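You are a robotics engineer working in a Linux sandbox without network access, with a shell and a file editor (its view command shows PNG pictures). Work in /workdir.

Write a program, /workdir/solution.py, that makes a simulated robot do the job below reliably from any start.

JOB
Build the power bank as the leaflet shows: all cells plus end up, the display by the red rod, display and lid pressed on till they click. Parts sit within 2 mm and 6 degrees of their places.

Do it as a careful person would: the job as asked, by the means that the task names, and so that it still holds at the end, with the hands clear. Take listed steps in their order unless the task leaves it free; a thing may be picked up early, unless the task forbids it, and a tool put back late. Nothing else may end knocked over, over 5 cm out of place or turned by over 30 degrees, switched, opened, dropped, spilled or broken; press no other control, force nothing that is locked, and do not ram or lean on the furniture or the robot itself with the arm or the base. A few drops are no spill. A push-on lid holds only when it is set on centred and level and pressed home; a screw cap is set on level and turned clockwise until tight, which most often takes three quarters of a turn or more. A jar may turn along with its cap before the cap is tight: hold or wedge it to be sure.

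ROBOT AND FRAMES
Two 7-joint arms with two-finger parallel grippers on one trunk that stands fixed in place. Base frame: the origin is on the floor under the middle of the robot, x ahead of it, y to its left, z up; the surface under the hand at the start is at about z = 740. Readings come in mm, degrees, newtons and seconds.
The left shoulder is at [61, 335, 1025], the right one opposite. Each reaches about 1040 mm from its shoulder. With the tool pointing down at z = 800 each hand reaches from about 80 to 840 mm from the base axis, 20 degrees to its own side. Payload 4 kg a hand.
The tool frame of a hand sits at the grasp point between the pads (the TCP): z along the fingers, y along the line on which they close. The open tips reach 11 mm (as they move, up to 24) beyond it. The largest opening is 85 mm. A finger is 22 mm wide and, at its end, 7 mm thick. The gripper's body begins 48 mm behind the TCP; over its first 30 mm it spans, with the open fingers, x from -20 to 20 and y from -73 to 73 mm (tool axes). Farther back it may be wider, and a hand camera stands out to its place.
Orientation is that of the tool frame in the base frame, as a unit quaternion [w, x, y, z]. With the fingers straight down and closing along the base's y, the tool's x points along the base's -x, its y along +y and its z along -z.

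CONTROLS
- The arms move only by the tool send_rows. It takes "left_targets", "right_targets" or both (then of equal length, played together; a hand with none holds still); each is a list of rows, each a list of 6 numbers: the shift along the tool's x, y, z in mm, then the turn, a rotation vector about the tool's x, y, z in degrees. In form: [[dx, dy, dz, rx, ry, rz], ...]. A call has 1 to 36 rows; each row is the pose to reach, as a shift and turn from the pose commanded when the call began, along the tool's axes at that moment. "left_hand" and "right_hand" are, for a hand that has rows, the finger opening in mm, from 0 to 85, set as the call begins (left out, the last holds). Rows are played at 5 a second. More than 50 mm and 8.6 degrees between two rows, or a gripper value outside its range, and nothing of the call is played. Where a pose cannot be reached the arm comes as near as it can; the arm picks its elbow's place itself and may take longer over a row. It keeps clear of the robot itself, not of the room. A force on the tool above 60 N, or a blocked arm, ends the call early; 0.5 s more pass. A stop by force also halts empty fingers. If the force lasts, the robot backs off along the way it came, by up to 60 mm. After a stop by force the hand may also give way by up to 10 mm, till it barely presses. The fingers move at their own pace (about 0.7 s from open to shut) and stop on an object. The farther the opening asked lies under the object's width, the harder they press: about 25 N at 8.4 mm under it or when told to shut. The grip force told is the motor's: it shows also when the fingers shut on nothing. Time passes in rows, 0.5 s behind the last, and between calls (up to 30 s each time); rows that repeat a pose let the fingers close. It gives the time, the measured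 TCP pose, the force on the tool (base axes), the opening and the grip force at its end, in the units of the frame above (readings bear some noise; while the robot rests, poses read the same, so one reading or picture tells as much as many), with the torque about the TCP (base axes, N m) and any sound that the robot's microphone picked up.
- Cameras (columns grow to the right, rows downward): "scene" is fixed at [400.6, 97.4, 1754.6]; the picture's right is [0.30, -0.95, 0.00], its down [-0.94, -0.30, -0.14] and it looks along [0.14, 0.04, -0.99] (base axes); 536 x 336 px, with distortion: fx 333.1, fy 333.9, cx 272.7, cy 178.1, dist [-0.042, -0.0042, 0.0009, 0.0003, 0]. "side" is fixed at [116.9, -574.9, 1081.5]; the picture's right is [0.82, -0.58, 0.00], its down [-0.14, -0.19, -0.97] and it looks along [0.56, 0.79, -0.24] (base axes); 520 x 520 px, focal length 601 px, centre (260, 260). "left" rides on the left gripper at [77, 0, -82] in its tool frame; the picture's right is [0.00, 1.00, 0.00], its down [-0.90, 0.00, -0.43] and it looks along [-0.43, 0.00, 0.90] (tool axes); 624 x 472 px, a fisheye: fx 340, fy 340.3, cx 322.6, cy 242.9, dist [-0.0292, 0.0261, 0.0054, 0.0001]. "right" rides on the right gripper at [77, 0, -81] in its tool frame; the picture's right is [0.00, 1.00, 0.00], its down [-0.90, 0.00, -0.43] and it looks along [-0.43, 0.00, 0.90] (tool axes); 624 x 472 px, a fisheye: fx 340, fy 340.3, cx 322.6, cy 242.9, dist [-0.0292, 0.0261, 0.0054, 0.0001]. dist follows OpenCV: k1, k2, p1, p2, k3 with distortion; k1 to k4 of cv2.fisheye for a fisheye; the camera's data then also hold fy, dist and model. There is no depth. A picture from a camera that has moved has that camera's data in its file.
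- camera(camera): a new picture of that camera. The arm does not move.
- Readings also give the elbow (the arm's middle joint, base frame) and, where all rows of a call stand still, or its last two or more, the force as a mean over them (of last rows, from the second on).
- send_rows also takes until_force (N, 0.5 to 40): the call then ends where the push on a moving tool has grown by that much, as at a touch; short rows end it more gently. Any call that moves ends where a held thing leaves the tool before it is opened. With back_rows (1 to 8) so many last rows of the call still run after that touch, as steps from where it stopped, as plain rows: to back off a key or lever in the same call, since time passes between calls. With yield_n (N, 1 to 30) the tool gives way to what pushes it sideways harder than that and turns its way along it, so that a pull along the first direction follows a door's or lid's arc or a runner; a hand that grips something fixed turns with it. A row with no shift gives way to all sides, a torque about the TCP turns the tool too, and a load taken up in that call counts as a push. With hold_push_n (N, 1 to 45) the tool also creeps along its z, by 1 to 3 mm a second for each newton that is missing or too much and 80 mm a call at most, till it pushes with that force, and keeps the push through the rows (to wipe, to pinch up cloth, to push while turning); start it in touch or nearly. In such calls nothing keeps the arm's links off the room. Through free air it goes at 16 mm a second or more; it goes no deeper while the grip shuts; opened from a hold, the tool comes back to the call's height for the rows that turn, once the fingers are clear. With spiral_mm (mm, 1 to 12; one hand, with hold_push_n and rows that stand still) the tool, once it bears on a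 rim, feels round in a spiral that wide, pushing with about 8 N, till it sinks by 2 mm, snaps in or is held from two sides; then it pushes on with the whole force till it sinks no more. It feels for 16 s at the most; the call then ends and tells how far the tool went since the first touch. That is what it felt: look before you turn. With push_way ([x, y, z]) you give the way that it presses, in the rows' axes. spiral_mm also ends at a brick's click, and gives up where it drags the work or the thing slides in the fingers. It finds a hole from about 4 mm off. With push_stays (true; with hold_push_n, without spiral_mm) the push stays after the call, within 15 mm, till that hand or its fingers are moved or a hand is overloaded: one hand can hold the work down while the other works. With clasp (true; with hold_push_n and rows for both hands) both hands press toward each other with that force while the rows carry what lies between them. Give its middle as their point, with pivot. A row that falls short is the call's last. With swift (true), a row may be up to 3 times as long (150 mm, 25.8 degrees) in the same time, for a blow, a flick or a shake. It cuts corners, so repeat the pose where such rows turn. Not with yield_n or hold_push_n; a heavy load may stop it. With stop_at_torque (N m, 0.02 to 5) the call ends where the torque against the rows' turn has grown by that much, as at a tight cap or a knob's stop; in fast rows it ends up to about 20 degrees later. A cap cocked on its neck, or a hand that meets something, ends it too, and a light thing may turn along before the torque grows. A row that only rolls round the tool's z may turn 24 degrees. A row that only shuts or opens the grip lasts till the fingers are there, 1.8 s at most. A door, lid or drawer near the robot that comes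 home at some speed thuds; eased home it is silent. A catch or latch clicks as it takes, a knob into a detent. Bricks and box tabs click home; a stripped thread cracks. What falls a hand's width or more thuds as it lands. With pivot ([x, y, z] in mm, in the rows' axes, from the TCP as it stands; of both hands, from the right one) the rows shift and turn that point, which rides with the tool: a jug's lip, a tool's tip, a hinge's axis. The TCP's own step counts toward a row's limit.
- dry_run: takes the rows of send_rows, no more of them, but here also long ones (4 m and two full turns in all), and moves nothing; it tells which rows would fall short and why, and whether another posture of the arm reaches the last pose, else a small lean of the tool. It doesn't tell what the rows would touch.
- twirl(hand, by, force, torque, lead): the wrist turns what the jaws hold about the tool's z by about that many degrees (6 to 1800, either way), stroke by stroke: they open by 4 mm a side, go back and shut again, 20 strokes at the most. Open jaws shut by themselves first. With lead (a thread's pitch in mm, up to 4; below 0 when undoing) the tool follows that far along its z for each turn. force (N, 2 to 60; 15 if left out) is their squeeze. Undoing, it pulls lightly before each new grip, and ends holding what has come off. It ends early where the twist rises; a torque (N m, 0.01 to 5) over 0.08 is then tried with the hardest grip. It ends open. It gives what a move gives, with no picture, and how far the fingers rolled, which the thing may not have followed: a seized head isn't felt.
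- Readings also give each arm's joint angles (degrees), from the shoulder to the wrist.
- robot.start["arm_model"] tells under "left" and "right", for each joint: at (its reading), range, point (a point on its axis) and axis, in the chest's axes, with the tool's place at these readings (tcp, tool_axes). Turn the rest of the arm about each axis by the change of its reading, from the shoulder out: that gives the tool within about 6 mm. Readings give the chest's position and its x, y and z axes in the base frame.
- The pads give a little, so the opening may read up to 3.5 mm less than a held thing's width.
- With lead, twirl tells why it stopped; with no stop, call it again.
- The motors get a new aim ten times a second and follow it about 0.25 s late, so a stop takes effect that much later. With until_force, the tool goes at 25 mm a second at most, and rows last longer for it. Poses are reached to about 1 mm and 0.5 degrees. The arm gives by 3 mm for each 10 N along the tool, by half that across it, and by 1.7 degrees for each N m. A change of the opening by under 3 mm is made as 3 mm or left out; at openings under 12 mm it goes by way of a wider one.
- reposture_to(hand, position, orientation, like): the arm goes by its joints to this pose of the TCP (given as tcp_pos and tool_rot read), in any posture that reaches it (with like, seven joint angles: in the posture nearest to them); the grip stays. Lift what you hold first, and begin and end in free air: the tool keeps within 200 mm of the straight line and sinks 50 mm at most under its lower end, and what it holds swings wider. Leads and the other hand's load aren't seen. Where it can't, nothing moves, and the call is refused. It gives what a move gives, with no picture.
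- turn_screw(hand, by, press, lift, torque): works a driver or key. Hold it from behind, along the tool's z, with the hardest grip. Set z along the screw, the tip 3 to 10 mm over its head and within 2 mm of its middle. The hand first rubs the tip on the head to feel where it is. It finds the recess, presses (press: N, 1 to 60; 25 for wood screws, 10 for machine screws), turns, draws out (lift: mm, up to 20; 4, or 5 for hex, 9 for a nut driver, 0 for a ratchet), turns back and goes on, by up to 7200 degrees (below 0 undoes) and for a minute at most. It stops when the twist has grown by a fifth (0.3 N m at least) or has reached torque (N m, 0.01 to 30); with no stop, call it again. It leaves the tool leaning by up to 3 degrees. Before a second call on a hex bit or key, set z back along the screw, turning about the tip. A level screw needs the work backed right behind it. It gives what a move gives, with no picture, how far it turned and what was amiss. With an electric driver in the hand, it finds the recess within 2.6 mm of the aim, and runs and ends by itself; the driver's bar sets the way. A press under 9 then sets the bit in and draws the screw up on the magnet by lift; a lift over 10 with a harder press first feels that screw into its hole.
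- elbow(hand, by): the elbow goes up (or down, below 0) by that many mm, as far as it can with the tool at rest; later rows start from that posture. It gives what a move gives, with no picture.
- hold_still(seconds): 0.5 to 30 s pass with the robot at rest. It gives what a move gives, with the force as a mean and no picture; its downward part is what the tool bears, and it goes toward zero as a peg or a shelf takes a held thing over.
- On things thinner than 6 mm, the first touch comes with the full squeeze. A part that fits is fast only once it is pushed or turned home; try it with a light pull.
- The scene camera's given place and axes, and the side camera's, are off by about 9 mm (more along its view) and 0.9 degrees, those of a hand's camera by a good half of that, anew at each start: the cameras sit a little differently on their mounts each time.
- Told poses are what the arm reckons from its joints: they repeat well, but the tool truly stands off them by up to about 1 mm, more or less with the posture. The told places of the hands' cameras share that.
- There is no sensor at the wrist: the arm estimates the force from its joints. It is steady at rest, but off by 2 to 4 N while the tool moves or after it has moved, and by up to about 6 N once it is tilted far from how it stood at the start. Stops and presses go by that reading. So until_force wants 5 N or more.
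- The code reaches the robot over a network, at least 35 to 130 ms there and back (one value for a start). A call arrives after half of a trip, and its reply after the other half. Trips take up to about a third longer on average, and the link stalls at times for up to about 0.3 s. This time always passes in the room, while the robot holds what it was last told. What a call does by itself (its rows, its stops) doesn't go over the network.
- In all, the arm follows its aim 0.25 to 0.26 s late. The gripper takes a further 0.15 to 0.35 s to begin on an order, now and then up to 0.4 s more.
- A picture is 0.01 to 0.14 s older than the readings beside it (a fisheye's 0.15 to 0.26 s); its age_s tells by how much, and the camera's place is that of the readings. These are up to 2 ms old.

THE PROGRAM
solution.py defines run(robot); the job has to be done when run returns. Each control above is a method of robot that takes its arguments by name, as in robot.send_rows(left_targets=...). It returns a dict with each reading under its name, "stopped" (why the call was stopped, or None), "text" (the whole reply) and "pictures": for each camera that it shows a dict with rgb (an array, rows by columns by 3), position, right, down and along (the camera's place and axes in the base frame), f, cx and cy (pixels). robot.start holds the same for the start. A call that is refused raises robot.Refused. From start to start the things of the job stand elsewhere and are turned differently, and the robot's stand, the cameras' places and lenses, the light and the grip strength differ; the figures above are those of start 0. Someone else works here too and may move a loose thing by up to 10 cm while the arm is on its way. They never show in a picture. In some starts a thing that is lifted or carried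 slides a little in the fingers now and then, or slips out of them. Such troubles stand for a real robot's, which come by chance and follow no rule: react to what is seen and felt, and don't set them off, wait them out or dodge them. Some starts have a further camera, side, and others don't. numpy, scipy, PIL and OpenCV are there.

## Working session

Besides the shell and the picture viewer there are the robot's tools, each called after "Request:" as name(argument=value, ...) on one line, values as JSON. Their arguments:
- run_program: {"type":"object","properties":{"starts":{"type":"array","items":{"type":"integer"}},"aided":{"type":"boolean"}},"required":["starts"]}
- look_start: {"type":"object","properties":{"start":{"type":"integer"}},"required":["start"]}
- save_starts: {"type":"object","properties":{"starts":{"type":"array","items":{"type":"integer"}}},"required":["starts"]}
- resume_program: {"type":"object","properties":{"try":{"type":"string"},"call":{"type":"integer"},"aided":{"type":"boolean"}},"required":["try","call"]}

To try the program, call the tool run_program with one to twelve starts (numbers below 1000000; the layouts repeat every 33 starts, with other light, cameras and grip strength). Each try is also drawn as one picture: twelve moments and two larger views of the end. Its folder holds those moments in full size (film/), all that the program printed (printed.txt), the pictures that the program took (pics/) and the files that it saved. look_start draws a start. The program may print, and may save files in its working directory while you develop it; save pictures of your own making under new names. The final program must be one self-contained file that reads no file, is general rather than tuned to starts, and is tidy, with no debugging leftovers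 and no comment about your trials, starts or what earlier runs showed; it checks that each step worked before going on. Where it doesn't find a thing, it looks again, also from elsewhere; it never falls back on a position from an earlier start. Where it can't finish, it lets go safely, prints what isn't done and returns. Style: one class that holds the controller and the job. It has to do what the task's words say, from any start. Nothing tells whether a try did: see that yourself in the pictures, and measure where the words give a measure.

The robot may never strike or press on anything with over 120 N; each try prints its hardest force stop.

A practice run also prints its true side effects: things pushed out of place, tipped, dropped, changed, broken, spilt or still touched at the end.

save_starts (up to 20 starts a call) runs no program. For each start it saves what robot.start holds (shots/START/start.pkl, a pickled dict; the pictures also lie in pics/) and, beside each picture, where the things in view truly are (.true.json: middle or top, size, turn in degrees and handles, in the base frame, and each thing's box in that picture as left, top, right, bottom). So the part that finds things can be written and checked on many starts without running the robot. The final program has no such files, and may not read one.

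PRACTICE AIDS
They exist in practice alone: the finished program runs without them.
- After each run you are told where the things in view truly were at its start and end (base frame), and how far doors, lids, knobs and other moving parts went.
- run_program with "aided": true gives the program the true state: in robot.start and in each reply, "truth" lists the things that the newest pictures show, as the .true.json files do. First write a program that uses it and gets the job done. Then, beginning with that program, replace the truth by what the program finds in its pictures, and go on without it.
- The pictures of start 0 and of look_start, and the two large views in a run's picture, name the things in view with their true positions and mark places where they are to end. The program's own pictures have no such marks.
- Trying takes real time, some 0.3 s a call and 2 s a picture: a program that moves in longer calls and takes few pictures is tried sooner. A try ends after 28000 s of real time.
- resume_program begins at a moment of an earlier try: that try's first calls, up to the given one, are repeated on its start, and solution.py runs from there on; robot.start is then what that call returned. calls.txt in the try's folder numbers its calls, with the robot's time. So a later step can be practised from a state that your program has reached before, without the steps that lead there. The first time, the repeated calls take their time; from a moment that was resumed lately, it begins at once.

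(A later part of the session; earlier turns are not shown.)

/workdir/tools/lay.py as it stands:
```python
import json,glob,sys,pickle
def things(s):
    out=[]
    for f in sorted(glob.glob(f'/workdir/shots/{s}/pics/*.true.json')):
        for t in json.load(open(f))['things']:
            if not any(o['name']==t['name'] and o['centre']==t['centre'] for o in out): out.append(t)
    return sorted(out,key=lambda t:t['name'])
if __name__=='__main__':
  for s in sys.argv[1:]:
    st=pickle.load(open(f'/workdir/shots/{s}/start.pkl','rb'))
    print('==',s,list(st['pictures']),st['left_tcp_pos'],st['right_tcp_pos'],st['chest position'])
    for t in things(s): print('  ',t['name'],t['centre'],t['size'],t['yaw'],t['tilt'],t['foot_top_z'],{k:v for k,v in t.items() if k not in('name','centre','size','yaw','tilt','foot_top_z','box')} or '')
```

```bash
cd /workdir/src; cat p3_ctl.py p4_job.py
```

```text
class PowerBankBuilder:
    """The controller and the job. Once the jig is found, all poses count from it."""

    def __init__(self, robot):
        self.robot = robot
        self.reading = robot.start
        self.hand = "right"
        self.arms = {}
        for hand in ("left", "right"):
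            shoulder = np.add(robot.start["arm_model"][hand]["point"][1], robot.start["chest position"])
            self.arms[hand] = SimpleNamespace(
                shoulder=shoulder, origin=np.eye(4), mount=MOUNT, aim=self.told(hand), doubt=np.ones(6),
                park=pointing((330, 1.25 * shoulder[1], BENCH + 260), 180), posture=robot.start[hand + "_joint angles"])
        self.loose = []
        self.built = []
        self.vacant = []
        self.load = None
        self.clicked = False

    # ------------------------------------------------------------ the arms

    @property
    def arm(self):
        return self.arms[self.hand]

    @property
    def tool(self):
        return inv(self.arm.origin) @ self.told(self.hand)

    @property
    def opening(self):
        return self.reading[self.hand + "_opening"]

    def told(self, hand):
        w, x, y, z = self.reading[hand + "_tool_rot"]
        pose = shift(*self.reading[hand + "_tcp_pos"])
        pose[:3, :3] = Rotation.from_quat([x, y, z, w]).as_matrix()
        return pose

    def rebase(self, hand, origin):
        """Lets the hand's poses count from a new origin."""
        arm, back = self.arms[hand], inv(origin)
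        arm.origin, arm.shoulder = arm.origin @ origin, apply(back, arm.shoulder)
        arm.aim, arm.park = back @ arm.aim, back @ arm.park

    def bearing(self, hand, point):
        dx, dy, _ = point - self.arms[hand].shoulder
        return np.degrees(np.arctan2(dy, dx))

    def twist(self, hand, tool):
        """The tool's heading against the arm's; the wrist cannot turn through zero."""
        return (heading(tool) - self.bearing(hand, apply(tool, (0, 0, -WRIST)))) % 360

    def reaches(self, hand, tool, reach=REACH):
        """Whether the arm can take the pose, with its elbow up and its wrist well within range."""
        wrist = apply(tool, (0, 0, -WRIST)) - self.arms[hand].shoulder
        span = norm(wrist)
        if not (330 < span < reach and 35 < self.twist(hand, tool) < 325):
            return False
        rise = np.arcsin(wrist[2] / span) - np.arccos(
            (span ** 2 + FOREARM ** 2 - UPPER_ARM ** 2) / (2 * span * FOREARM))
        forearm = np.r_[np.cos(rise) * wrist[:2] / norm(wrist[:2]), np.sin(rise)]
        return 10 < np.degrees(np.arccos(forearm @ tool[:3, 2])) < 104

    def within_reach(self, tool, pivot):
        """The pose, leant about the pivot no more than the arm's length asks."""
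        axis = np.cross(tool[:3, 2], pivot - self.arm.shoulder)
        nudge = shift(*pivot) @ from_row(np.r_[0, 0, 0, 0.5 * axis / norm(axis)]) @ shift(*-pivot)
        for _ in range(90):
            if norm(apply(tool, (0, 0, -WRIST)) - self.arm.shoulder) < REACH + 3:
                break
            tool = nudge @ tool
        return tool

    def between(self, start, goal, step):
        """Poses from start to goal, a row apart."""
        first = heading(start)
        turn = self.twist(self.hand, goal) - self.twist(self.hand, start)
        turn += wrap(heading(goal) - first - turn)
        upright = frame(yaw=-first) @ start
        swing = to_row(frame(yaw=-first - turn) @ goal @ inv(upright)) * (0, 0, 0, 1, 1, 1)
        way = goal[:3, 3] - start[:3, 3]
        count = int(max(1, np.ceil(norm(way) / step), np.ceil(np.hypot(turn, norm(swing)) / 8)))
        poses = []
        for share in np.arange(1, count + 1) / count:
            pose = frame(yaw=first + share * turn) @ from_row(share * swing) @ upright
            pose[:3, 3] = start[:3, 3] + share * way
            poses.append(pose)
        return poses

    def play(self, path, **options):
        """Sends one call of rows; tells whether the arm was stopped on the way."""
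        arm = self.arm
        options[self.hand + "_targets"] = [to_row(inv(arm.aim) @ pose).tolist() for pose in path]
        self.reading = self.robot.send_rows(**options)
        self.clicked |= "snap" in str(self.reading.get("heard"))
        stopped = self.reading["stopped"]
        error = to_row(inv(path[-1]) @ self.tool)
        short = not stopped and "until_force" not in options and max(norm(error[:3]) / 6, norm(error[3:]) / 3) > 1
        travel = norm(path[-1][:3, 3] - arm.aim[:3, 3])
        if stopped or short:
            arm.aim, arm.doubt = self.tool, np.ones(6)
        elif travel > 2 and "until_force" not in options:
            # Rows count from the pose last commanded, which shows only through noisy readings.
            doubt = arm.doubt + np.repeat([(travel / 300) ** 2, 0.01], 3)
            arm.doubt = doubt / (doubt + 1)
            arm.aim = path[-1] @ from_row(arm.doubt * error)
        else:
            arm.aim = path[-1]
        if self.load and (self.opening < self.load.hold.width - 4 or "left the tool" in str(stopped)):
            name, self.load = self.load.kind.name, None
            raise RuntimeError(f"the {name} slipped out of the fingers")
        if short:
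            self.regain_posture()
            raise RuntimeError(f"the {self.hand} arm fell short")
        return bool(stopped)

    def regain_posture(self):
        """Takes the arm by its joints to an upright pose in its usual posture."""
        place = self.tool[:3, 3]
        tool = self.raised(pointing(place, self.bearing(self.hand, place) + 180), CEILING + 60)
        tool = self.arm.origin @ self.within_reach(tool, tool[:3, 3])
        x, y, z, w = Rotation.from_matrix(tool[:3, :3]).as_quat()
        self.reading = self.robot.reposture_to(
            hand=self.hand, position=tool[:3, 3].tolist(), orientation=[w, x, y, z], like=self.arm.posture)
        self.arm.aim = self.tool

    def route(self, goals, step):
        """Rows from the present aim by way of the goals, all within the arm's reach."""
        path = [self.arm.aim]
        for start, goal in zip([self.arm.aim, *goals], goals):
            for pose in self.between(start, goal, step):
                path += self.between(path[-1], self.within_reach(pose, pose[:3, 3]), 49)
        return path[1:] or path

    def move(self, *goals, step=45, grip=None):
        """Takes the tool through free air by way of the goals."""
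        path = self.route(goals, step)
        path.append(path[-1])
        options = {} if grip is None else {self.hand + "_hand": float(grip)}
        for first in range(0, len(path), 24):
            if self.play(path[first:first + 24], **options):
                raise RuntimeError(f"the {self.hand} arm was stopped on its way")

    def feel(self, goal, force, step=45):
        """Goes toward the goal until the force grows; tells whether it did."""
        step = max(step, norm(goal[:3, 3] - self.arm.aim[:3, 3]) / 34)
        return self.play(self.route([goal], step), until_force=force)

    def raised(self, tool, height=CEILING):
        """The pose, raised until the hand and its load are above a height."""
        boxes = [(tool, box) for opening in (self.load.hold.width if self.load else 0, 85) for box in hand_boxes(opening)]
        if self.load:
            boxes.append((tool @ self.load.pose, box_of(self.load.kind.body)))
        lowest = min(corners_of(pose, box)[:, 2].min() for pose, box in boxes)
        return shift(z=max(0, height - lowest)) @ tool

    def travel(self, goal, grip=None):
        """Up, across above everything on the bench, and down to the goal; upright if the wrist needs it."""
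        ends = self.raised(self.arm.aim), self.raised(goal)
        corners = ends
        if not all(self.reaches(self.hand, pose, REACH + 5) for pose in self.route(ends, 45)):
            corners = ends[0], *[self.raised(pointing(pose[:3, 3], heading(pose))) for pose in ends], ends[1]
        self.move(*corners, goal, grip=grip)

    def use(self, hand):
        """Parks the other hand."""
        if hand != self.hand:
            self.travel(self.arm.park)
            self.hand = hand

    # ------------------------------------------------------------ seeing

    def look(self):
        self.reading = self.robot.hold_still(seconds=0.5)
        picture = self.robot.camera(camera=self.hand)["pictures"][self.hand]
        left, _, right = np.linalg.svd(np.array([picture["right"], picture["down"], picture["along"]]).T)
        tool = self.told(self.hand)
        tool[:3, :3] = left @ right @ MOUNT[:3, :3].T
        tool = inv(self.arm.origin) @ tool
        return SimpleNamespace(
            tool=tool, camera=tool @ self.arm.mount, hand_boxes=hand_boxes(self.opening)[1:] + [[-1.2], [1.2]],
            lens=[picture["f"], picture["fy"], picture["cx"], picture["cy"], *picture["dist"]],
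            image=cv2.GaussianBlur(picture["rgb"].astype(np.float32), (0, 0), 0.6))

    def view_from(self, spot, twist=180, tilt=0, distance=150):
        """Takes a picture of a spot from above it."""
        spot = np.asarray(spot, float)
        tool = pointing(spot, self.bearing(self.hand, spot) + twist, tilt) @ shift(-35, 0, -distance)
        self.travel(self.raised(self.within_reach(tool, spot)), grip=85)
        return self.look()

    def jig_in(self, view, near, half):
        """The jig's pose as one view shows it, or None."""
        plan = overhead([view], near, half, 2)
        top = shape(*JIG_FRAME)
        for _, pose in peaks(plan, *scan(plan, top.points[:, :2], top.normals, range(0, 180, 3)), 3, 30):
            found = fit([view], top, pose, (8, 8, 15, 1.5, 1.5, 3), (6, 4, 3, 2, 2))
            found = fit([view], JIG, found.pose, (3, 3, 5, 1.5, 1.5, 1), (4, 3, 2, 2))
            reds = [tint_at([view], apply(found.pose, [(x, 0, z) for z in range(10, 70, 3)]))[0]
                    for x in (ROD, -ROD)]
            if found.score > 0.6 and abs(reds[0] - reds[1]) > 0.06:
                return found.pose @ frame(yaw=0 if reds[0] > reds[1] else 180)
        return None

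    def find_jig(self):
        """Looks over the bench until the jig shows, and counts from there."""
        for hand in self.arms:
            self.rebase(hand, shift(z=BENCH - TABLE))
        for hand, x, y in (("left", 600, 150), ("left", 600, 330), ("left", 450, 200),
                           ("right", 600, 0), ("right", 600, -300), ("right", 450, -200)):
            self.use(hand)
            jig = self.jig_in(self.view_from((x, y, 0), distance=220), (x, y, 0), (200, 280))
            if jig is not None:
                for name in self.arms:
                    self.rebase(name, frame((*jig[:2, 3], 0), heading(jig)))
                return
        raise RuntimeError("the jig was not found")

    def calibrate(self, views):
        """Finds how the camera sits on its mount from the jig and the fingers in the views."""
        sightings = [(view, self.jig_in(view, (0, 0, 0), (115, 55))) for view in views]
        sightings = [(view.tool, inv(view.camera) @ jig) for view, jig in sightings if jig is not None]
        if len(sightings) < 4:
            raise RuntimeError(f"the {self.hand} camera saw too little of the jig")
        tip = tip_length(self.opening)
        pads = shape(*[slab(side * (self.opening / 2 + 3.5), 3.5, 11, 0.2, -37.5, 0, "tbs") for side in (-1, 1)])
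        pads_pose, pads_seen = frame((0, 0, tip), 90), []

        def misfit(unknown):
            mount, back = MOUNT @ from_row(unknown[:6]), inv(frame(unknown[6:9], unknown[9]))
            return np.concatenate(
                [unknown / (6, 6, 6, 0.6, 0.6, 0.6, 50, 50, 1, 5)]
                + [to_row(back @ tool @ mount @ jig) / (0.5, 0.5, 0.7, 0.8, 0.4, 0.1) for tool, jig in sightings]
                + [(apply(mount, tips) - pads_pose[:3, 3]) / 0.1 for tips in pads_seen])

        unknown = least_squares(misfit, np.zeros(10), loss="soft_l1").x
        unknown = least_squares(misfit, unknown, loss="cauchy", f_scale=2).x
        mount = MOUNT @ from_row(unknown[:6])
        bare = [SimpleNamespace(**{**vars(view), "camera": mount, "hand_boxes": []}) for view in views]
        found = fit(bare, pads, pads_pose, (3, 3, 3, 0.01, 0.01, 0.01), (8, 5, 3, 2, 2))
        if found.score > 0.35:
            pads_seen.append(apply(inv(mount), found.pose[:3, 3]))
            unknown = least_squares(misfit, unknown, loss="soft_l1", f_scale=2).x
            unknown = least_squares(misfit, unknown, loss="cauchy", f_scale=2).x
        self.arm.mount, jig = MOUNT @ from_row(unknown[:6]), frame(unknown[6:9], unknown[9])
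        self.rebase(self.hand, jig)
        for view in views:
            view.tool = inv(jig) @ view.tool
            view.camera = view.tool @ self.arm.mount

    def survey(self, hand, twist=180):
        """Pictures of the hand's half of the mat."""
        self.use(hand)
        side = 1 if hand == "right" else -1
        return [self.view_from((side * x, y, 0), twist, distance=205)
                for x, y in ((100, 135), (300, 135), (300, -75), (100, -75))]

    def first_look(self):
        """Calibrates both cameras and finds the parts."""
        self.find_jig()
        views = []
        for hand in self.arms:
            self.use(hand)
            own = [self.view_from((0, 0, 0), twist, tilt)
                   for twist, tilt in ((180, -15), (100, -15), (100, 15), (260, 15), (260, -15))]
            views += self.survey(hand)
            self.calibrate(own + views[-4:])
        self.take_stock(views)

    def missing(self, kind):
        """How many parts of a kind are neither built in nor known to lie on the bench."""
        return sum(step.kind is kind for step in STEPS[len(self.built):]) - sum(
            part.kind is kind for part in self.loose)

    def take_stock(self, views, centre=(0, 20), half=(440, 260)):
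        """Searches a region of the views for the parts that are missing."""
        kinds = {step.kind.name: step.kind for step in STEPS}.values()
        for usual in (True, False):
            findings = [part for kind in kinds if self.missing(kind) for rest in kind.rests[:2]
                        if (rest.upright or kind is BUTTON) == usual
                        for part in search(views, kind, rest, centre, half)]
            for part in findings:
                part.merit -= 0.4 * sum(other.kind is part.kind and norm(other.pose[:3, 3] - part.pose[:3, 3]) < 5
                                        for other in self.vacant)
            for part in sorted(findings, key=lambda part: -part.merit):
                if self.missing(part.kind) and not any(overlap(part, other) for other in self.loose):
                    self.loose.append(part)

    # ------------------------------------------------------------ planning

    def obstacles(self, parts):
        return solids([body for part in parts + self.built for body in bodies(part)] + FIXTURES)

    def taking(self, part, hand, hold, things, margin=1):
        """The plan to take a part with a hand in one way, or None if that can't be done."""
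        tool, lead = (part.pose @ hold.twin @ pose for pose in (hold.approach, hold.lead))
        if tool[2, 2] > -0.55 or not all(self.reaches(hand, pose) for pose in (tool, shift(z=15) @ lead)):
            return None
        hands = (lead, hand_boxes(hold.opening)), (tool, hand_boxes(hold.width))
        gap = min(clearance(*boxes, things) for boxes in hands)
        if gap < margin or min(clearance(*boxes, GROUND_SOLIDS) for boxes in hands) < margin - 0.7:
            return None
        cost = hold.cost + max(0, 8 - gap) ** 2 / 6 + (lean(tool) / 20) ** 2 + 0.5 * (hand != self.hand)
        return SimpleNamespace(part=part, hand=hand, hold=hold, cost=cost)

    def placing(self, kind, hand, hold, pose, lift, things):
        """The pose, or its twin, to which a hand can bring a part that it holds in one way, or None.

        The part must be upright from lift above the pose on.
        """
        for goal in (pose,) if kind.directed else (pose, pose @ frame(yaw=180)):
            tool = goal @ hold.tool
            if tool[2, 2] < -0.45 and all(self.reaches(hand, shift(z=z) @ tool) for z in (0, lift)):
                if min(clearance(tool, hand_boxes(hold.width + 9), packed) for packed in (things, GROUND_SOLIDS)) > 0.2:
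                    return goal
        return None

    def plan_direct(self, part, others):
        """The best plan to take a part from among the others straight to its seat, or None."""
        step = next(step for step in STEPS[len(self.built):] if step.kind is part.kind)
        things, best, goals = self.obstacles(others), None, {}
        release = shift(z=step.drop) @ step.pose
        lift = max(step.entry + 10, 80) - release[2, 3]
        for hold, hand in itertools.product(holds(part.kind, True), self.arms):
            if best and hold.cost >= best.cost:
                break
            if (hand, hold.name) not in goals:
                goals[hand, hold.name] = self.placing(part.kind, hand, hold, release, lift, things)
            plan = goals[hand, hold.name] is not None and self.taking(part, hand, hold, things)
            if plan and (best is None or plan.cost < best.cost):
                best, plan.goal, plan.moved = plan, shift(z=-step.drop) @ goals[hand, hold.name], None
        return best

    def free_spots(self, kind, rest, others):
        """Spots at which a part can be set down on the mat, the most open ones first."""
        things, box = self.obstacles(others), box_of(kind.body)
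        spots = [frame((x, y, MAT), yaw) for y in (100, -72, 65, 135, 30, -30) for x in (0, -90, 90, -180, -260)
                 for yaw in range(0, 360 if kind.directed or not rest.upright else 180, 45)]
        gaps = [min(clearance(spot @ rest.pose, box[None], things), 60) for spot in spots]
        return [spot for gap, spot in sorted(zip(gaps, spots), key=lambda pair: -pair[0] // 15)
                if gap > 15 and (ground_under(spot, rest.foot + 10)[1] == MAT).all()]

    def plan_detour(self, part, others, behind=None, lying=False):
        """The best plan to stand a part, or else to lay it, where it can be taken anew; or None.

        If another part is behind it, that one must be free to take afterwards.
        """
        kind, things, plans = part.kind, self.obstacles(others), []
        rest, bystanders = kind.rests[lying], without(others, behind)
        ways = wall_holds() if kind is SLEEVE and not part.rest.upright else holds(kind, False)
        takings = (self.taking(part, hand, hold, things) for hold, hand in itertools.product(ways, self.arms))
        takings = sorted(itertools.islice(filter(None, takings), 60), key=lambda plan: plan.cost)
        places = [placed(kind, rest, spot) for spot in self.free_spots(kind, rest, others)] if takings else []

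        @functools.cache
        def onward_cost(number):
            onward = [(self.plan_detour if lying else self.plan_direct)(places[number], bystanders)]
            if behind and onward[0]:
                onward.append(self.plan_for(behind, bystanders + [places[number]]))
            return sum(plan.cost if plan else np.inf for plan in onward)

        for plan, (number, moved) in itertools.product(takings, enumerate(places)):
            pose = moved.pose @ plan.hold.twin if lying else shift(z=plan.hold.drop) @ moved.pose
            goal = self.placing(kind, plan.hand, plan.hold, pose, 15, things)
            if goal is not None and onward_cost(number) < np.inf:
                cost = plan.cost + onward_cost(number) + 7
                plans.append(SimpleNamespace(**{**vars(plan), "cost": cost}, goal=goal, moved=moved))
            if len(plans) == (3 if lying else 12):
                break
        return cheapest(plans)

    def plan_for(self, part, others):
        """The best plan for a part that leaves the others where they are, or None."""
        plan = self.plan_direct(part, others)
        if not plan or plan.cost > 8:
            plan = cheapest([plan, self.plan_detour(part, others)])
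        if not plan and part.kind.round and not part.rest.upright:
            plan = self.plan_detour(part, others, lying=True)
        return plan

    def choose(self, step):
        """The next thing to do for a step: fit its part, move that part, or move one that is in the way."""
        parts = [part for part in self.loose if part.kind is step.kind]
        plans = [self.plan_direct(part, without(self.loose, part)) for part in parts]
        if not any(plan and plan.cost < 8 for plan in plans):
            plans = [self.plan_for(part, without(self.loose, part)) for part in parts]
        if not any(plan and plan.cost < 14 for plan in plans):
            for part, other in itertools.product(parts, self.loose):
                if other is not part and norm(other.pose[:2, 3] - part.pose[:2, 3]) < 170:
                    freed = self.plan_for(part, without(without(self.loose, part), other))
                    if freed and all(freed.cost + 7 < plan.cost for plan in plans if plan):
                        plans.append(self.plan_detour(other, without(self.loose, other), part))
        return cheapest(plans)
```

```bash
cd /workdir/src; cat p5_exec.py dev_base.py dev_log.py dev_hook.py dev_drop.py
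```

```text
    # ------------------------------------------------------------ handling

    def blockers(self, but=None):
        """What may hide things from the camera: the cell rings and the parts, wherever they are."""
        parts = [(part.pose, part.kind) for part in without(self.loose + self.built, but)]
        if self.load:
            parts.append((self.tool @ self.load.pose, self.load.kind))
        return [(shift(), RING_BOXES)] + [(pose, box_of(kind.body) + [[-0.3], [0.3]]) for pose, kind in parts]

    def review(self, part):
        """Fits a loose part anew from where the hand is; if it is gone, searches the picture for it."""
        view = self.look()
        found = examine([view], part.kind, part.rest, part.spot, self.blockers(part), part.views)
        if found.score > 0.38 and found.stain < 0.16:
            vars(part).update(vars(found))
            return True
        self.loose = without(self.loose, part)
        self.vacant.append(part)
        self.take_stock([view], part.spot[:2, 3], (180, 180))
        return False

    def refit_load(self, view, along, down, pitch, slides=(0,), blockers=()):
        """Finds how the load sits in the fingers, in which it may have shifted by about so much;
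        tells whether it shows there."""
        load = self.load
        pivot = apply(inv(load.pose), (0, 0, tip_length(load.hold.width) - 3))
        spread = (along, 0.3, down, 0.5 + abs(load.hold.roll) / 2, pitch, 0.5)
        fits = {slide: fit([view], load.kind.model, shift(z=-slide) @ view.tool @ load.pose, spread,
                           blockers=blockers, pivot=pivot) for slide in slides}
        found = fits[max(slides, key=lambda slide: fits[slide].score - slide / 300)]
        if found.score > 0.3:
            load.pose = inv(view.tool) @ found.pose
        return found.score > 0.3

    def check_load(self, view):
        body = self.load.kind.body
        slides = np.arange(0, min(body.high + 5, 26), 2.5)
        return self.refit_load(view, 0.3 if body.half[0] < 20 else 1, 1.5, 1.5, slides)

    def take(self, plan):
        """Picks a part up; returns False without it if it lies otherwise than the plan had it."""
        part, hold, name = plan.part, plan.hold, plan.part.kind.name
        self.use(plan.hand)
        planned = part.pose @ hold.twin @ hold.lead
        self.travel(self.raised(planned @ shift(z=-80 * (lean(planned) > 35))), grip=85)
        if not self.review(part):
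            return False
        lead, tool = (part.pose @ hold.twin @ pose for pose in (hold.lead, hold.approach))
        if np.abs(to_row(inv(planned) @ lead)).max() > 8 or not self.taking(
                part, self.hand, hold, self.obstacles(without(self.loose, part)), 0.3):
            return False
        self.move(self.raised(lead), grip=hold.opening)
        if self.feel(self.raised(lead, top_of(part) + 10), 9):
            raise RuntimeError(f"the fingers met something above the {name}")
        view, blockers = self.look(), self.blockers(part)
        near = fit([view], part.kind.model, part.pose, (1, 1, 0.5, 0.5, 0.5, 0.7), blockers=blockers)
        if (near.score < 0.3 or norm(near.pose[:3, 3] - part.pose[:3, 3]) > 2.5
                or looks_reversed([view], part.kind, near.pose, blockers)):
            self.review(part)
            return False
        self.loose = without(self.loose, part)
        for goal in (lead, tool) if hold.swings else (tool,):
            if self.feel(goal, 9) and norm(self.tool[:3, 3] - goal[:3, 3]) > 2.5:
                raise RuntimeError(f"the fingers met something beside the {name}")
        self.move(grip=max(hold.width - 2, 0))
        self.move(grip=0)
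        if not -3 < self.opening - hold.width < (15 if hold.swings else 2):
            raise RuntimeError(f"the fingers missed the {name}")
        dx, _, dz = (inv(self.tool) @ tool)[:3, 3]
        self.load = SimpleNamespace(kind=part.kind, hold=hold, pose=shift(dx, 0, dz) @ inv(hold.tool))
        if not (hold.swings or self.refit_load(self.look(), 0.7, 0.5, 0.5, blockers=blockers)):
            self.let_go()
            return False
        self.move(shift(z=70 if hold.swings else 15) @ self.arm.aim, step=4 if hold.swings else 8)
        return True

    def carrying(self, pose):
        """The tool pose that brings the load to a pose."""
        return pose @ inv(self.load.pose)

    def let_go(self):
        """Opens the fingers a little and draws them up."""
        self.load = None
        self.move(grip=min(85, self.opening + 10))
        self.move(shift(z=25) @ self.arm.aim, step=13)
        self.move(self.raised(shift(z=25) @ self.arm.aim))

    def set_down(self, goal, moved):
        """Lets go of the load at a goal on the mat, where it comes to rest as the moved part."""
        self.travel(self.raised(self.carrying(goal)))
        self.check_load(self.look())
        self.move(self.raised(self.carrying(goal)))
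        self.feel(self.carrying(shift(z=10) @ goal), 9)
        self.feel(self.carrying(shift(z=-1) @ goal), 6, 2)
        self.let_go()
        self.loose.append(moved)

    def stack_in(self, view, base=None):
        """Where a view shows the stack, going by the jig or by one of the parts built in."""
        jig = fit([view], JIG, shift(), (1, 1, 0.5, 0.1, 0.1, 0.4), (4, 3, 2, 2), self.blockers()).pose
        for step in self.built:
            if step.kind is base:
                found = fit([view], base.model, jig @ step.pose, (0.7, 0.7, 0.5, 0.3, 0.3, 0.4), (4, 3, 2, 2),
                            self.blockers(step))
                return found.pose @ inv(step.pose) if found.score > 0.3 else jig
        return jig

    def lower(self, step, goal, side, *nudge):
        """Lines the load up with its seat and lowers it; tells whether it went home."""
        entry = step.entry - step.pose[2, 3]
        lift = max(step.entry + 9 + 0.15 * step.kind.body.high, 93) - step.pose[2, 3]
        self.travel(self.carrying(shift(0, side * (38 + 0.22 * step.kind.body.high), lift) @ goal))
        view = self.look()
        if not self.check_load(view):
            return False
        seat = self.stack_in(view, step.on) @ shift(*nudge) @ goal
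        seat = frame(seat[:3, 3], heading(seat))

        def height():
            return (self.tool @ self.load.pose)[2, 3] - seat[2, 3] - step.drop

        self.move(self.carrying(shift(z=lift) @ seat))
        if lift < entry + 15 or not self.feel(self.carrying(shift(z=entry + 7) @ seat), 9):
            for force, depth in ((6, 1.5), (8, 4)):
                self.feel(self.carrying(shift(z=step.drop - depth) @ seat), force, 1.5)
                if height() > 2:
                    self.check_load(self.look())
                if height() <= 2:
                    return True
        self.feel(self.raised(self.arm.aim), 15)
        return False

    def seen_seated(self, step):
        """Whether a picture from where the hand is shows the step's part in its seat."""
        self.move(grip=85)
        view = self.look()
        seat = self.stack_in(view) @ step.pose
        fits = {rise: fit([view], step.kind.model, shift(z=rise) @ seat, (0.6, 0.6, 1, 0.4, 0.3, 1),
                          blockers=self.blockers(step)) for rise in (0, 3, 6, 9)}
        found = fits[max(fits, key=lambda rise: fits[rise].score - rise / 40)]
        off = to_row(inv(seat) @ found.pose)
        return found.score > 0.35 and norm(off[:2]) < 2 and abs(off[2]) < 2 and norm(off[3:]) < 3

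    def felt_seated(self, step):
        """Presses on the step's part with the shut finger tips; tells whether it is home.

        A part that has to click is pressed harder and harder until it does.
        """
        top = step.pose @ step.touch
        tool = min((pointing(top[:3, 3], heading(top) + turn) @ shift(z=-tip_length(0)) for turn in (0, 180)),
                   key=lambda tool: abs(self.twist(self.hand, tool) - 180))
        self.travel(self.raised(tool), grip=0)
        self.feel(shift(z=5) @ tool, 9)
        for force in (13, 17, 21, 24) if step.clicks else (8,):
            if not (step.clicks and self.clicked):
                self.feel(shift(z=-28) @ tool, force, 1)
        height = self.tool[2, 3] - tool[2, 3]
        self.move(self.raised(shift(z=50) @ self.arm.aim))
        return self.clicked if step.clicks else abs(height) < 1.5

    def fit_in(self, step, goal):
        """Puts the load into its seat and makes sure of it."""
        name, over_seat = step.kind.name, self.carrying(goal)[:2, 3]
        near_side = np.copysign(1, self.tool[1, 3])
        self.clicked = False
        try:
            if not any(self.lower(step, goal, side * near_side, *nudge) for side, *nudge in NUDGES):
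                raise RuntimeError(f"the {name} does not go into its seat")
        except RuntimeError:
            # A part that slips out right above its seat may well have dropped into it.
            if self.load or norm(self.tool[:2, 3] - over_seat) > 8:
                raise
        self.let_go()
        if step.clicks:
            home = self.felt_seated(step) or self.felt_seated(step)
        else:
            home = self.seen_seated(step) or step.touch is not None and self.felt_seated(step)
        if not home:
            raise RuntimeError(f"the {name} does not sit in its place")
        self.built.append(step)

    # ------------------------------------------------------------ the job

    def look_again(self, twist):
        """Takes stock of the bench anew."""
        hands = sorted(self.arms, key=lambda hand: hand != self.hand)
        self.loose = []
        self.take_stock([view for hand in hands for view in self.survey(hand, twist)])

    def advance(self, step):
        """Makes one move toward a step."""
        for twist in (180, 120, 240):
            if any(self.missing(later.kind) for later in STEPS):
                self.look_again(twist)
        plan = self.choose(step)
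        if not plan:
            self.vacant += [part for part in self.loose if part.kind is step.kind]
            self.loose = []
            raise RuntimeError(f"there is no way to take the {step.kind.name}")
        if self.take(plan):
            if plan.moved:
                self.set_down(plan.goal, plan.moved)
            else:
                self.fit_in(step, plan.goal)

    def free_hand(self):
        """Sets down what the hand holds and draws it up."""
        if not self.load:
            return self.let_go()
        kind, hold, things = self.load.kind, self.load.hold, self.obstacles(self.loose)
        for spot in self.free_spots(kind, kind.rests[0], self.loose):
            goal = self.placing(kind, self.hand, hold, shift(z=hold.drop) @ spot, 15, things)
            if goal is not None:
                return self.set_down(goal, placed(kind, kind.rests[0], spot))
        raise RuntimeError(f"there is no room for the {kind.name}")

    def attempt(self, action, *arguments):
        """Tries an action; tells whether it went through."""
        try:
            action(*arguments)
        except (RuntimeError, self.robot.Refused) as error:
            print("Setback:", error)
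            return False
        return True

    def complete(self, step):
        """Works at a step until it is done or has failed too often; tells whether it is done."""
        setbacks = 0
        for _ in range(14):
            if not self.attempt(self.advance, step):
                setbacks += 1
                if not any(self.attempt(self.free_hand) for _ in range(3)) or setbacks == 4:
                    break
            if self.built and self.built[-1] is step:
                return True
        return False

    def build(self):
        if any(self.attempt(self.first_look) for _ in range(2)):
            all(self.complete(step) for step in STEPS)
            self.attempt(self.travel, self.arm.park)
        for step in STEPS[len(self.built):]:
            print("Not fitted:", step.kind.name)


import pickle, time
np.set_printoptions(precision=2, suppress=True, linewidth=200)
NAMES = {'green spring board': 'spring board', 'tall grey cell holder': 'grey holder', 'purple cell': 'cell', 'white cell holder': 'white holder',
         'blue control board': 'control board', 'charge display': 'display', 'orange button': 'button', 'aluminium sleeve': 'sleeve', 'black port lid': 'lid', 'black end cap': 'cap'}
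LOG = open('log.txt', 'w')
def log(*a): LOG.write(" ".join(map(str, a)) + "\n"); LOG.flush()
def show(p): return np.r_[p[:3, 3], Rotation.from_matrix(p[:3, :3]).as_euler('ZYX', degrees=True)]
FORCE = False
_fit = fit
def fit(views, model, guess, spread, *a, **k):
    f = _fit(views, model, guess, spread, *a, **k)
    if Dev.verbose and k.get('start') is None:
        name = next((s.kind.name for s in STEPS if s.kind.model is model), 'jig')
        log('    fit', name, 'sc %.2f' % f.score, 'n', sum(len(m.points) for m in f.matches), 'pose', show(f.pose), 'd', to_row(inv(guess) @ f.pose))
    return f
class Dev(PowerBankBuilder):
    n = 0; verbose = False; calls = 0; metas = []
    def look(s):
        v = super().look(); d = {k: x for k, x in vars(v).items() if k != 'image'}
        d.update(hand=s.hand, load=s.load and (s.load.kind.name, s.load.pose), built=len(s.built), opening=s.opening, origin=s.arm.origin, mount=s.arm.mount)
        d['image'] = s.robot.last; pickle.dump(d, open(f'v{s.n:02d}.pkl', 'wb')); v.n = s.n; s.n += 1
        log('  view', v.n, 't %.0f' % s.reading['clock'])
        if s.robot.truth is not None and Dev.verbose: s.note_truth()
        return v
    def note_truth(s):
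        back = inv(s.arm.origin)
        for t in s.robot.truth:
            if t['name'] in NAMES:
                c = apply(back, t['centre']); k = NAMES[t['name']]
                if not any(o[0] == k and norm(np.subtract(o[1], t['centre'])) < 1.5 for o in s.metas):
                    s.metas.append((k, t['centre'])); log('      T', k, c, t['yaw'] + 90, t['tilt'])
    def play(s, path, **o):
        try: return super().play(path, **o)
        finally:
            r = s.reading; h = s.hand; e = to_row(inv(path[-1]) @ s.tool)
            if r['stopped'] or 'until_force' in o or r.get('heard') or len(path) < 3 or norm(e[:3]) > 1.2:
                log('  mv', h[0], 'call', s.robot.n, 't %.0f' % r['clock'], show(s.tool)[:4], 'e', e[:3], o.get('until_force', ''), 'STOP' if r['stopped'] else '', r['stopped'] if r['stopped'] and 'until_force' not in o else '', 'F', r[h + '_wrist_force'], 'o', r[h + '_opening'], r.get('heard') or '', 'load', s.load and show(s.tool @ s.load.pose))
    def take_stock(s, *a, **k):
        Dev.verbose = False; t = time.process_time(); super().take_stock(*a, **k); Dev.verbose = True
        log('STOCK %.0fs' % (time.process_time() - t))
        for p in s.loose if len(a) == 1 else s.loose[-1:]: log('   ', p.kind.name, p.rest.upright, show(p.pose), 'sc %.2f st %.2f m %.2f' % (getattr(p, 'score', 0), getattr(p, 'stain', 0), getattr(p, 'merit', 0)))
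    def calibrate(s, views):
        super().calibrate(views); log('CAL', s.hand, show(s.arm.origin), to_row(inv(MOUNT) @ s.arm.mount))
        for v in views:
            d = pickle.load(open(f'v{v.n:02d}.pkl', 'rb')); d.update(tool=v.tool, camera=v.camera, origin=s.arm.origin, mount=s.arm.mount); pickle.dump(d, open(f'v{v.n:02d}.pkl', 'wb'))
    def choose(s, step):
        t = time.process_time(); p = super().choose(step)
        log('PLAN', len(s.built), step.kind.name, 'call', s.robot.n, p and (p.part.kind.name, p.hand, p.hold.name, p.hold.roll, 'cost %.1f' % p.cost, ('detour', show(p.goal)) if p.moved else 'direct'), '%.0fs' % (time.process_time() - t)); return p
    def refit_load(s, *a, **k):
        old = s.load.pose; ok = super().refit_load(*a, **k); log('  HAND', s.load.kind.name, to_row(inv(old) @ s.load.pose), '' if ok else 'UNSEEN'); return ok
    def review(s, p):
        ok = super().review(p); log('  REVIEW', p.kind.name, ok, show(p.pose), 'sc %.2f st %.2f' % (getattr(p, 'score', 0), getattr(p, 'stain', 0))); return ok
    def regain_posture(s):
        log('SHORT', s.reading['text'][:600]); super().regain_posture()
    def lower(s, *a):
        ok = super().lower(*a); log('  LOWER', a[0].kind.name, a[2:], ok); return ok
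    def seen_seated(s, step):
        ok = super().seen_seated(step); log('  SEATED', step.kind.name, ok); return ok and not (FORCE and step.touch is not None)
    def felt_seated(s, step):
        ok = super().felt_seated(step); log('  FELT', step.kind.name, ok); return ok or (FORCE and not step.clicks)
class Tap:
    def __init__(s, robot): s.r = robot; s.n = 0; s.start = robot.start; s.Refused = robot.Refused; s.truth = None
    def __getattr__(s, name):
        def call(**k):
            s.n += 1; out = getattr(s.r, name)(**k)
            if name == 'camera': s.last = out['pictures'][k['camera']]['rgb']; s.truth = out.get('truth')
            elif name != 'send_rows' and out.get('heard'): log('  HEARD', name, out['heard'])
            return out
        return call
_print = print
def print(*a): log('PRINT', *a)
def run(robot):
    try: Dev(Tap(robot)).build()
    except Exception:
        import traceback; log(traceback.format_exc()); _print(traceback.format_exc().splitlines()[-1][:150])
_cr = cell_reversed
LIE = [True]
def cell_reversed(views, pose, blockers):
    r = _cr(views, pose, blockers)
    if abs(pose[2, 2]) < .5 and LIE[0]:
        return _cr(views, pose @ frame((0, 0, 65), roll=180), blockers)
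    if pose[2, 2] < -.5 or (r and pose[2, 2] > .5 and HOOK.stood): LIE[0] = False
    return r
class HOOK(Dev):
    stood = False
    def set_down(s, goal, moved):
        super().set_down(goal, moved); HOOK.stood |= moved.kind is CELL and moved.rest.upright
    def first_look(s):
        super().first_look()
        p = [p for p in s.loose if p.kind is SPRING_BOARD][0]
        plan = s.plan_direct(p, without(s.loose, p))
        if plan and s.take(plan): s.attempt(s.free_hand)
def run(robot):
    try: HOOK(Tap(robot)).build()
    except Exception:
        import traceback; log(traceback.format_exc()); _print(traceback.format_exc().splitlines()[-1][:150])
class Drop(Dev):
    def truth_of(s):
        out=[];back=inv(s.arm.origin)
        for t in s.robot.r.camera(camera='scene').get('truth') or []:
            if t['name'] in NAMES: out.append((NAMES[t['name']],apply(back,t['centre']).round(),t['tilt'],t['foot_top_z']))
        return out
    def build(s):
        s.first_look()
        for kind in (SPRING_BOARD,GREY_HOLDER,WHITE_HOLDER,CONTROL_BOARD,DISPLAY,BUTTON,LID,CELL,CELL,SLEEVE):
          try:
            parts=[p for p in s.loose if p.kind is kind]
            plan=cheapest(s.plan_for(p,without(s.loose,p)) for p in parts[:2])
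            if not plan or not s.take(plan): log('DROP skip',kind.name);continue
            spot=s.free_spots(kind,kind.rests[0],s.loose)[0]
            g=s.placing(kind,s.hand,plan.hold,spot,15,s.obstacles([]))
            g=s.raised(s.carrying(spot if g is None else g));way=np.r_[np.random.randn(2),0];way*=100/norm(way)
            s.travel(shift(*-way)@g);s.load=None
            n=int(200/STEP);path=[shift(*(way*(2*k/n-1)))@g for k in range(1,n+1)]
            s.play([s.within_reach(p,p[:3,3]) for p in path],**{s.hand+'_hand':min(85,s.opening+20)})
            s.robot.hold_still(seconds=2);s.travel(s.arm.park)
            T=sorted([t for t in s.truth_of() if t[0]==kind.name],key=lambda t:norm(t[1][:2]-spot[:2,3]))
            log('DROP',STEP,kind.name,spot[:2,3],way[:2].round(),[t for t in T if t[2]>1][:2] or T[:1])
            s.loose.append(placed(kind,kind.rests[0],frame((*T[0][1][:2],MAT),heading(spot)))) if T else 0
          except RuntimeError as e: log('DROP err',kind.name,e);s.load=None;s.let_go()
def run(robot):
    global STEP
    np.random.seed(int(abs(robot.start['left_tcp_pos'][0])*10));STEP=(45,22)[int(robot.start['left_tcp_pos'][0]*10)%2]
    try: Drop(Tap(robot)).build()
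    except Exception:
        import traceback; log(traceback.format_exc()); _print(traceback.format_exc().splitlines()[-1][:150])
```

```bash
cd /workdir; cat tools/lib.py; python3 - <<'E'
import cv2,numpy as np
ims=[cv2.imread(f'runs/032_start8/pics/{n}_left.png') for n in (595,598,601,605)]
ims=[cv2.resize(i,None,fx=1.4,fy=1.4,interpolation=cv2.INTER_CUBIC) for i in ims]
cv2.imwrite('view/a.png',np.vstack([np.hstack(ims[:2]),np.hstack(ims[2:])]))
E
```

```text
import sys,pickle,glob,os,time;sys.path.insert(0,'/workdir/tools')
src=''.join(open(f).read() for f in sorted(glob.glob('/workdir/src/p[0-9]*.py'),key=lambda f:f.replace('_',' ')))
exec(src)
np.set_printoptions(precision=2,suppress=True,linewidth=200)
from mont import grid,gam
def show(p): return np.r_[p[:3, 3], Rotation.from_matrix(p[:3, :3]).as_euler('ZYX', degrees=True)]
def lv(run,n):
    run=run.rstrip('/');d=f'/workdir/runs/{run}';d=d if os.path.isdir(d) else sorted(glob.glob(d+'*'))[0]
    v=SimpleNamespace(**pickle.load(open(f'{d}/v{n:02d}.pkl','rb')));v.image=cv2.GaussianBlur(v.image.astype(np.float32),(0,0),.6) if v.image.dtype==np.uint8 else v.image.astype(np.float32)
    if not hasattr(v,'hand_boxes'): v.hand_boxes=hand_boxes(v.opening)[1:]+[[-1.2],[1.2]]
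    return v
def rgb(v): return gam(np.clip(v.image,0,255),.7)
def crop(v,X,r,size=400,fits=()):
    c=project(v,apply(inv(v.camera),X));s=size/(2*r)
    A=np.array([[s,0,size/2-s*c[0]],[0,s,size/2-s*c[1]]])
    im=cv2.warpAffine(rgb(v),A,(size,size),flags=cv2.INTER_CUBIC)
    for f in fits:
        for m in f.matches:
            if m.view is v:
                for u,o,g in zip(m.pixels,m.offsets,m.contrast):
                    q=A@np.r_[u,1];cv2.circle(im,(int(round(q[0])),int(round(q[1]))),1,(0,255,0) if abs(o)<.7 and g>8 else (255,0,0),0)
    return im
CAL=pickle.load(open('/workdir/tools/cal17.pkl','rb'))
def survey17(s,idx=(7,8,9,10,17,18,19,20)):
    V=[lv(f'017_start{s}',i) for i in idx]
    for v in V: v.camera=v.tool@CAL[s,v.hand][0]
    return V,CAL[s,'left'][1]

from lay import things
NAMES = {'green spring board': 'spring board', 'tall grey cell holder': 'grey holder', 'purple cell': 'cell', 'white cell holder': 'white holder',
         'blue control board': 'control board', 'charge display': 'display', 'orange button': 'button', 'aluminium sleeve': 'sleeve', 'black port lid': 'lid'}
```

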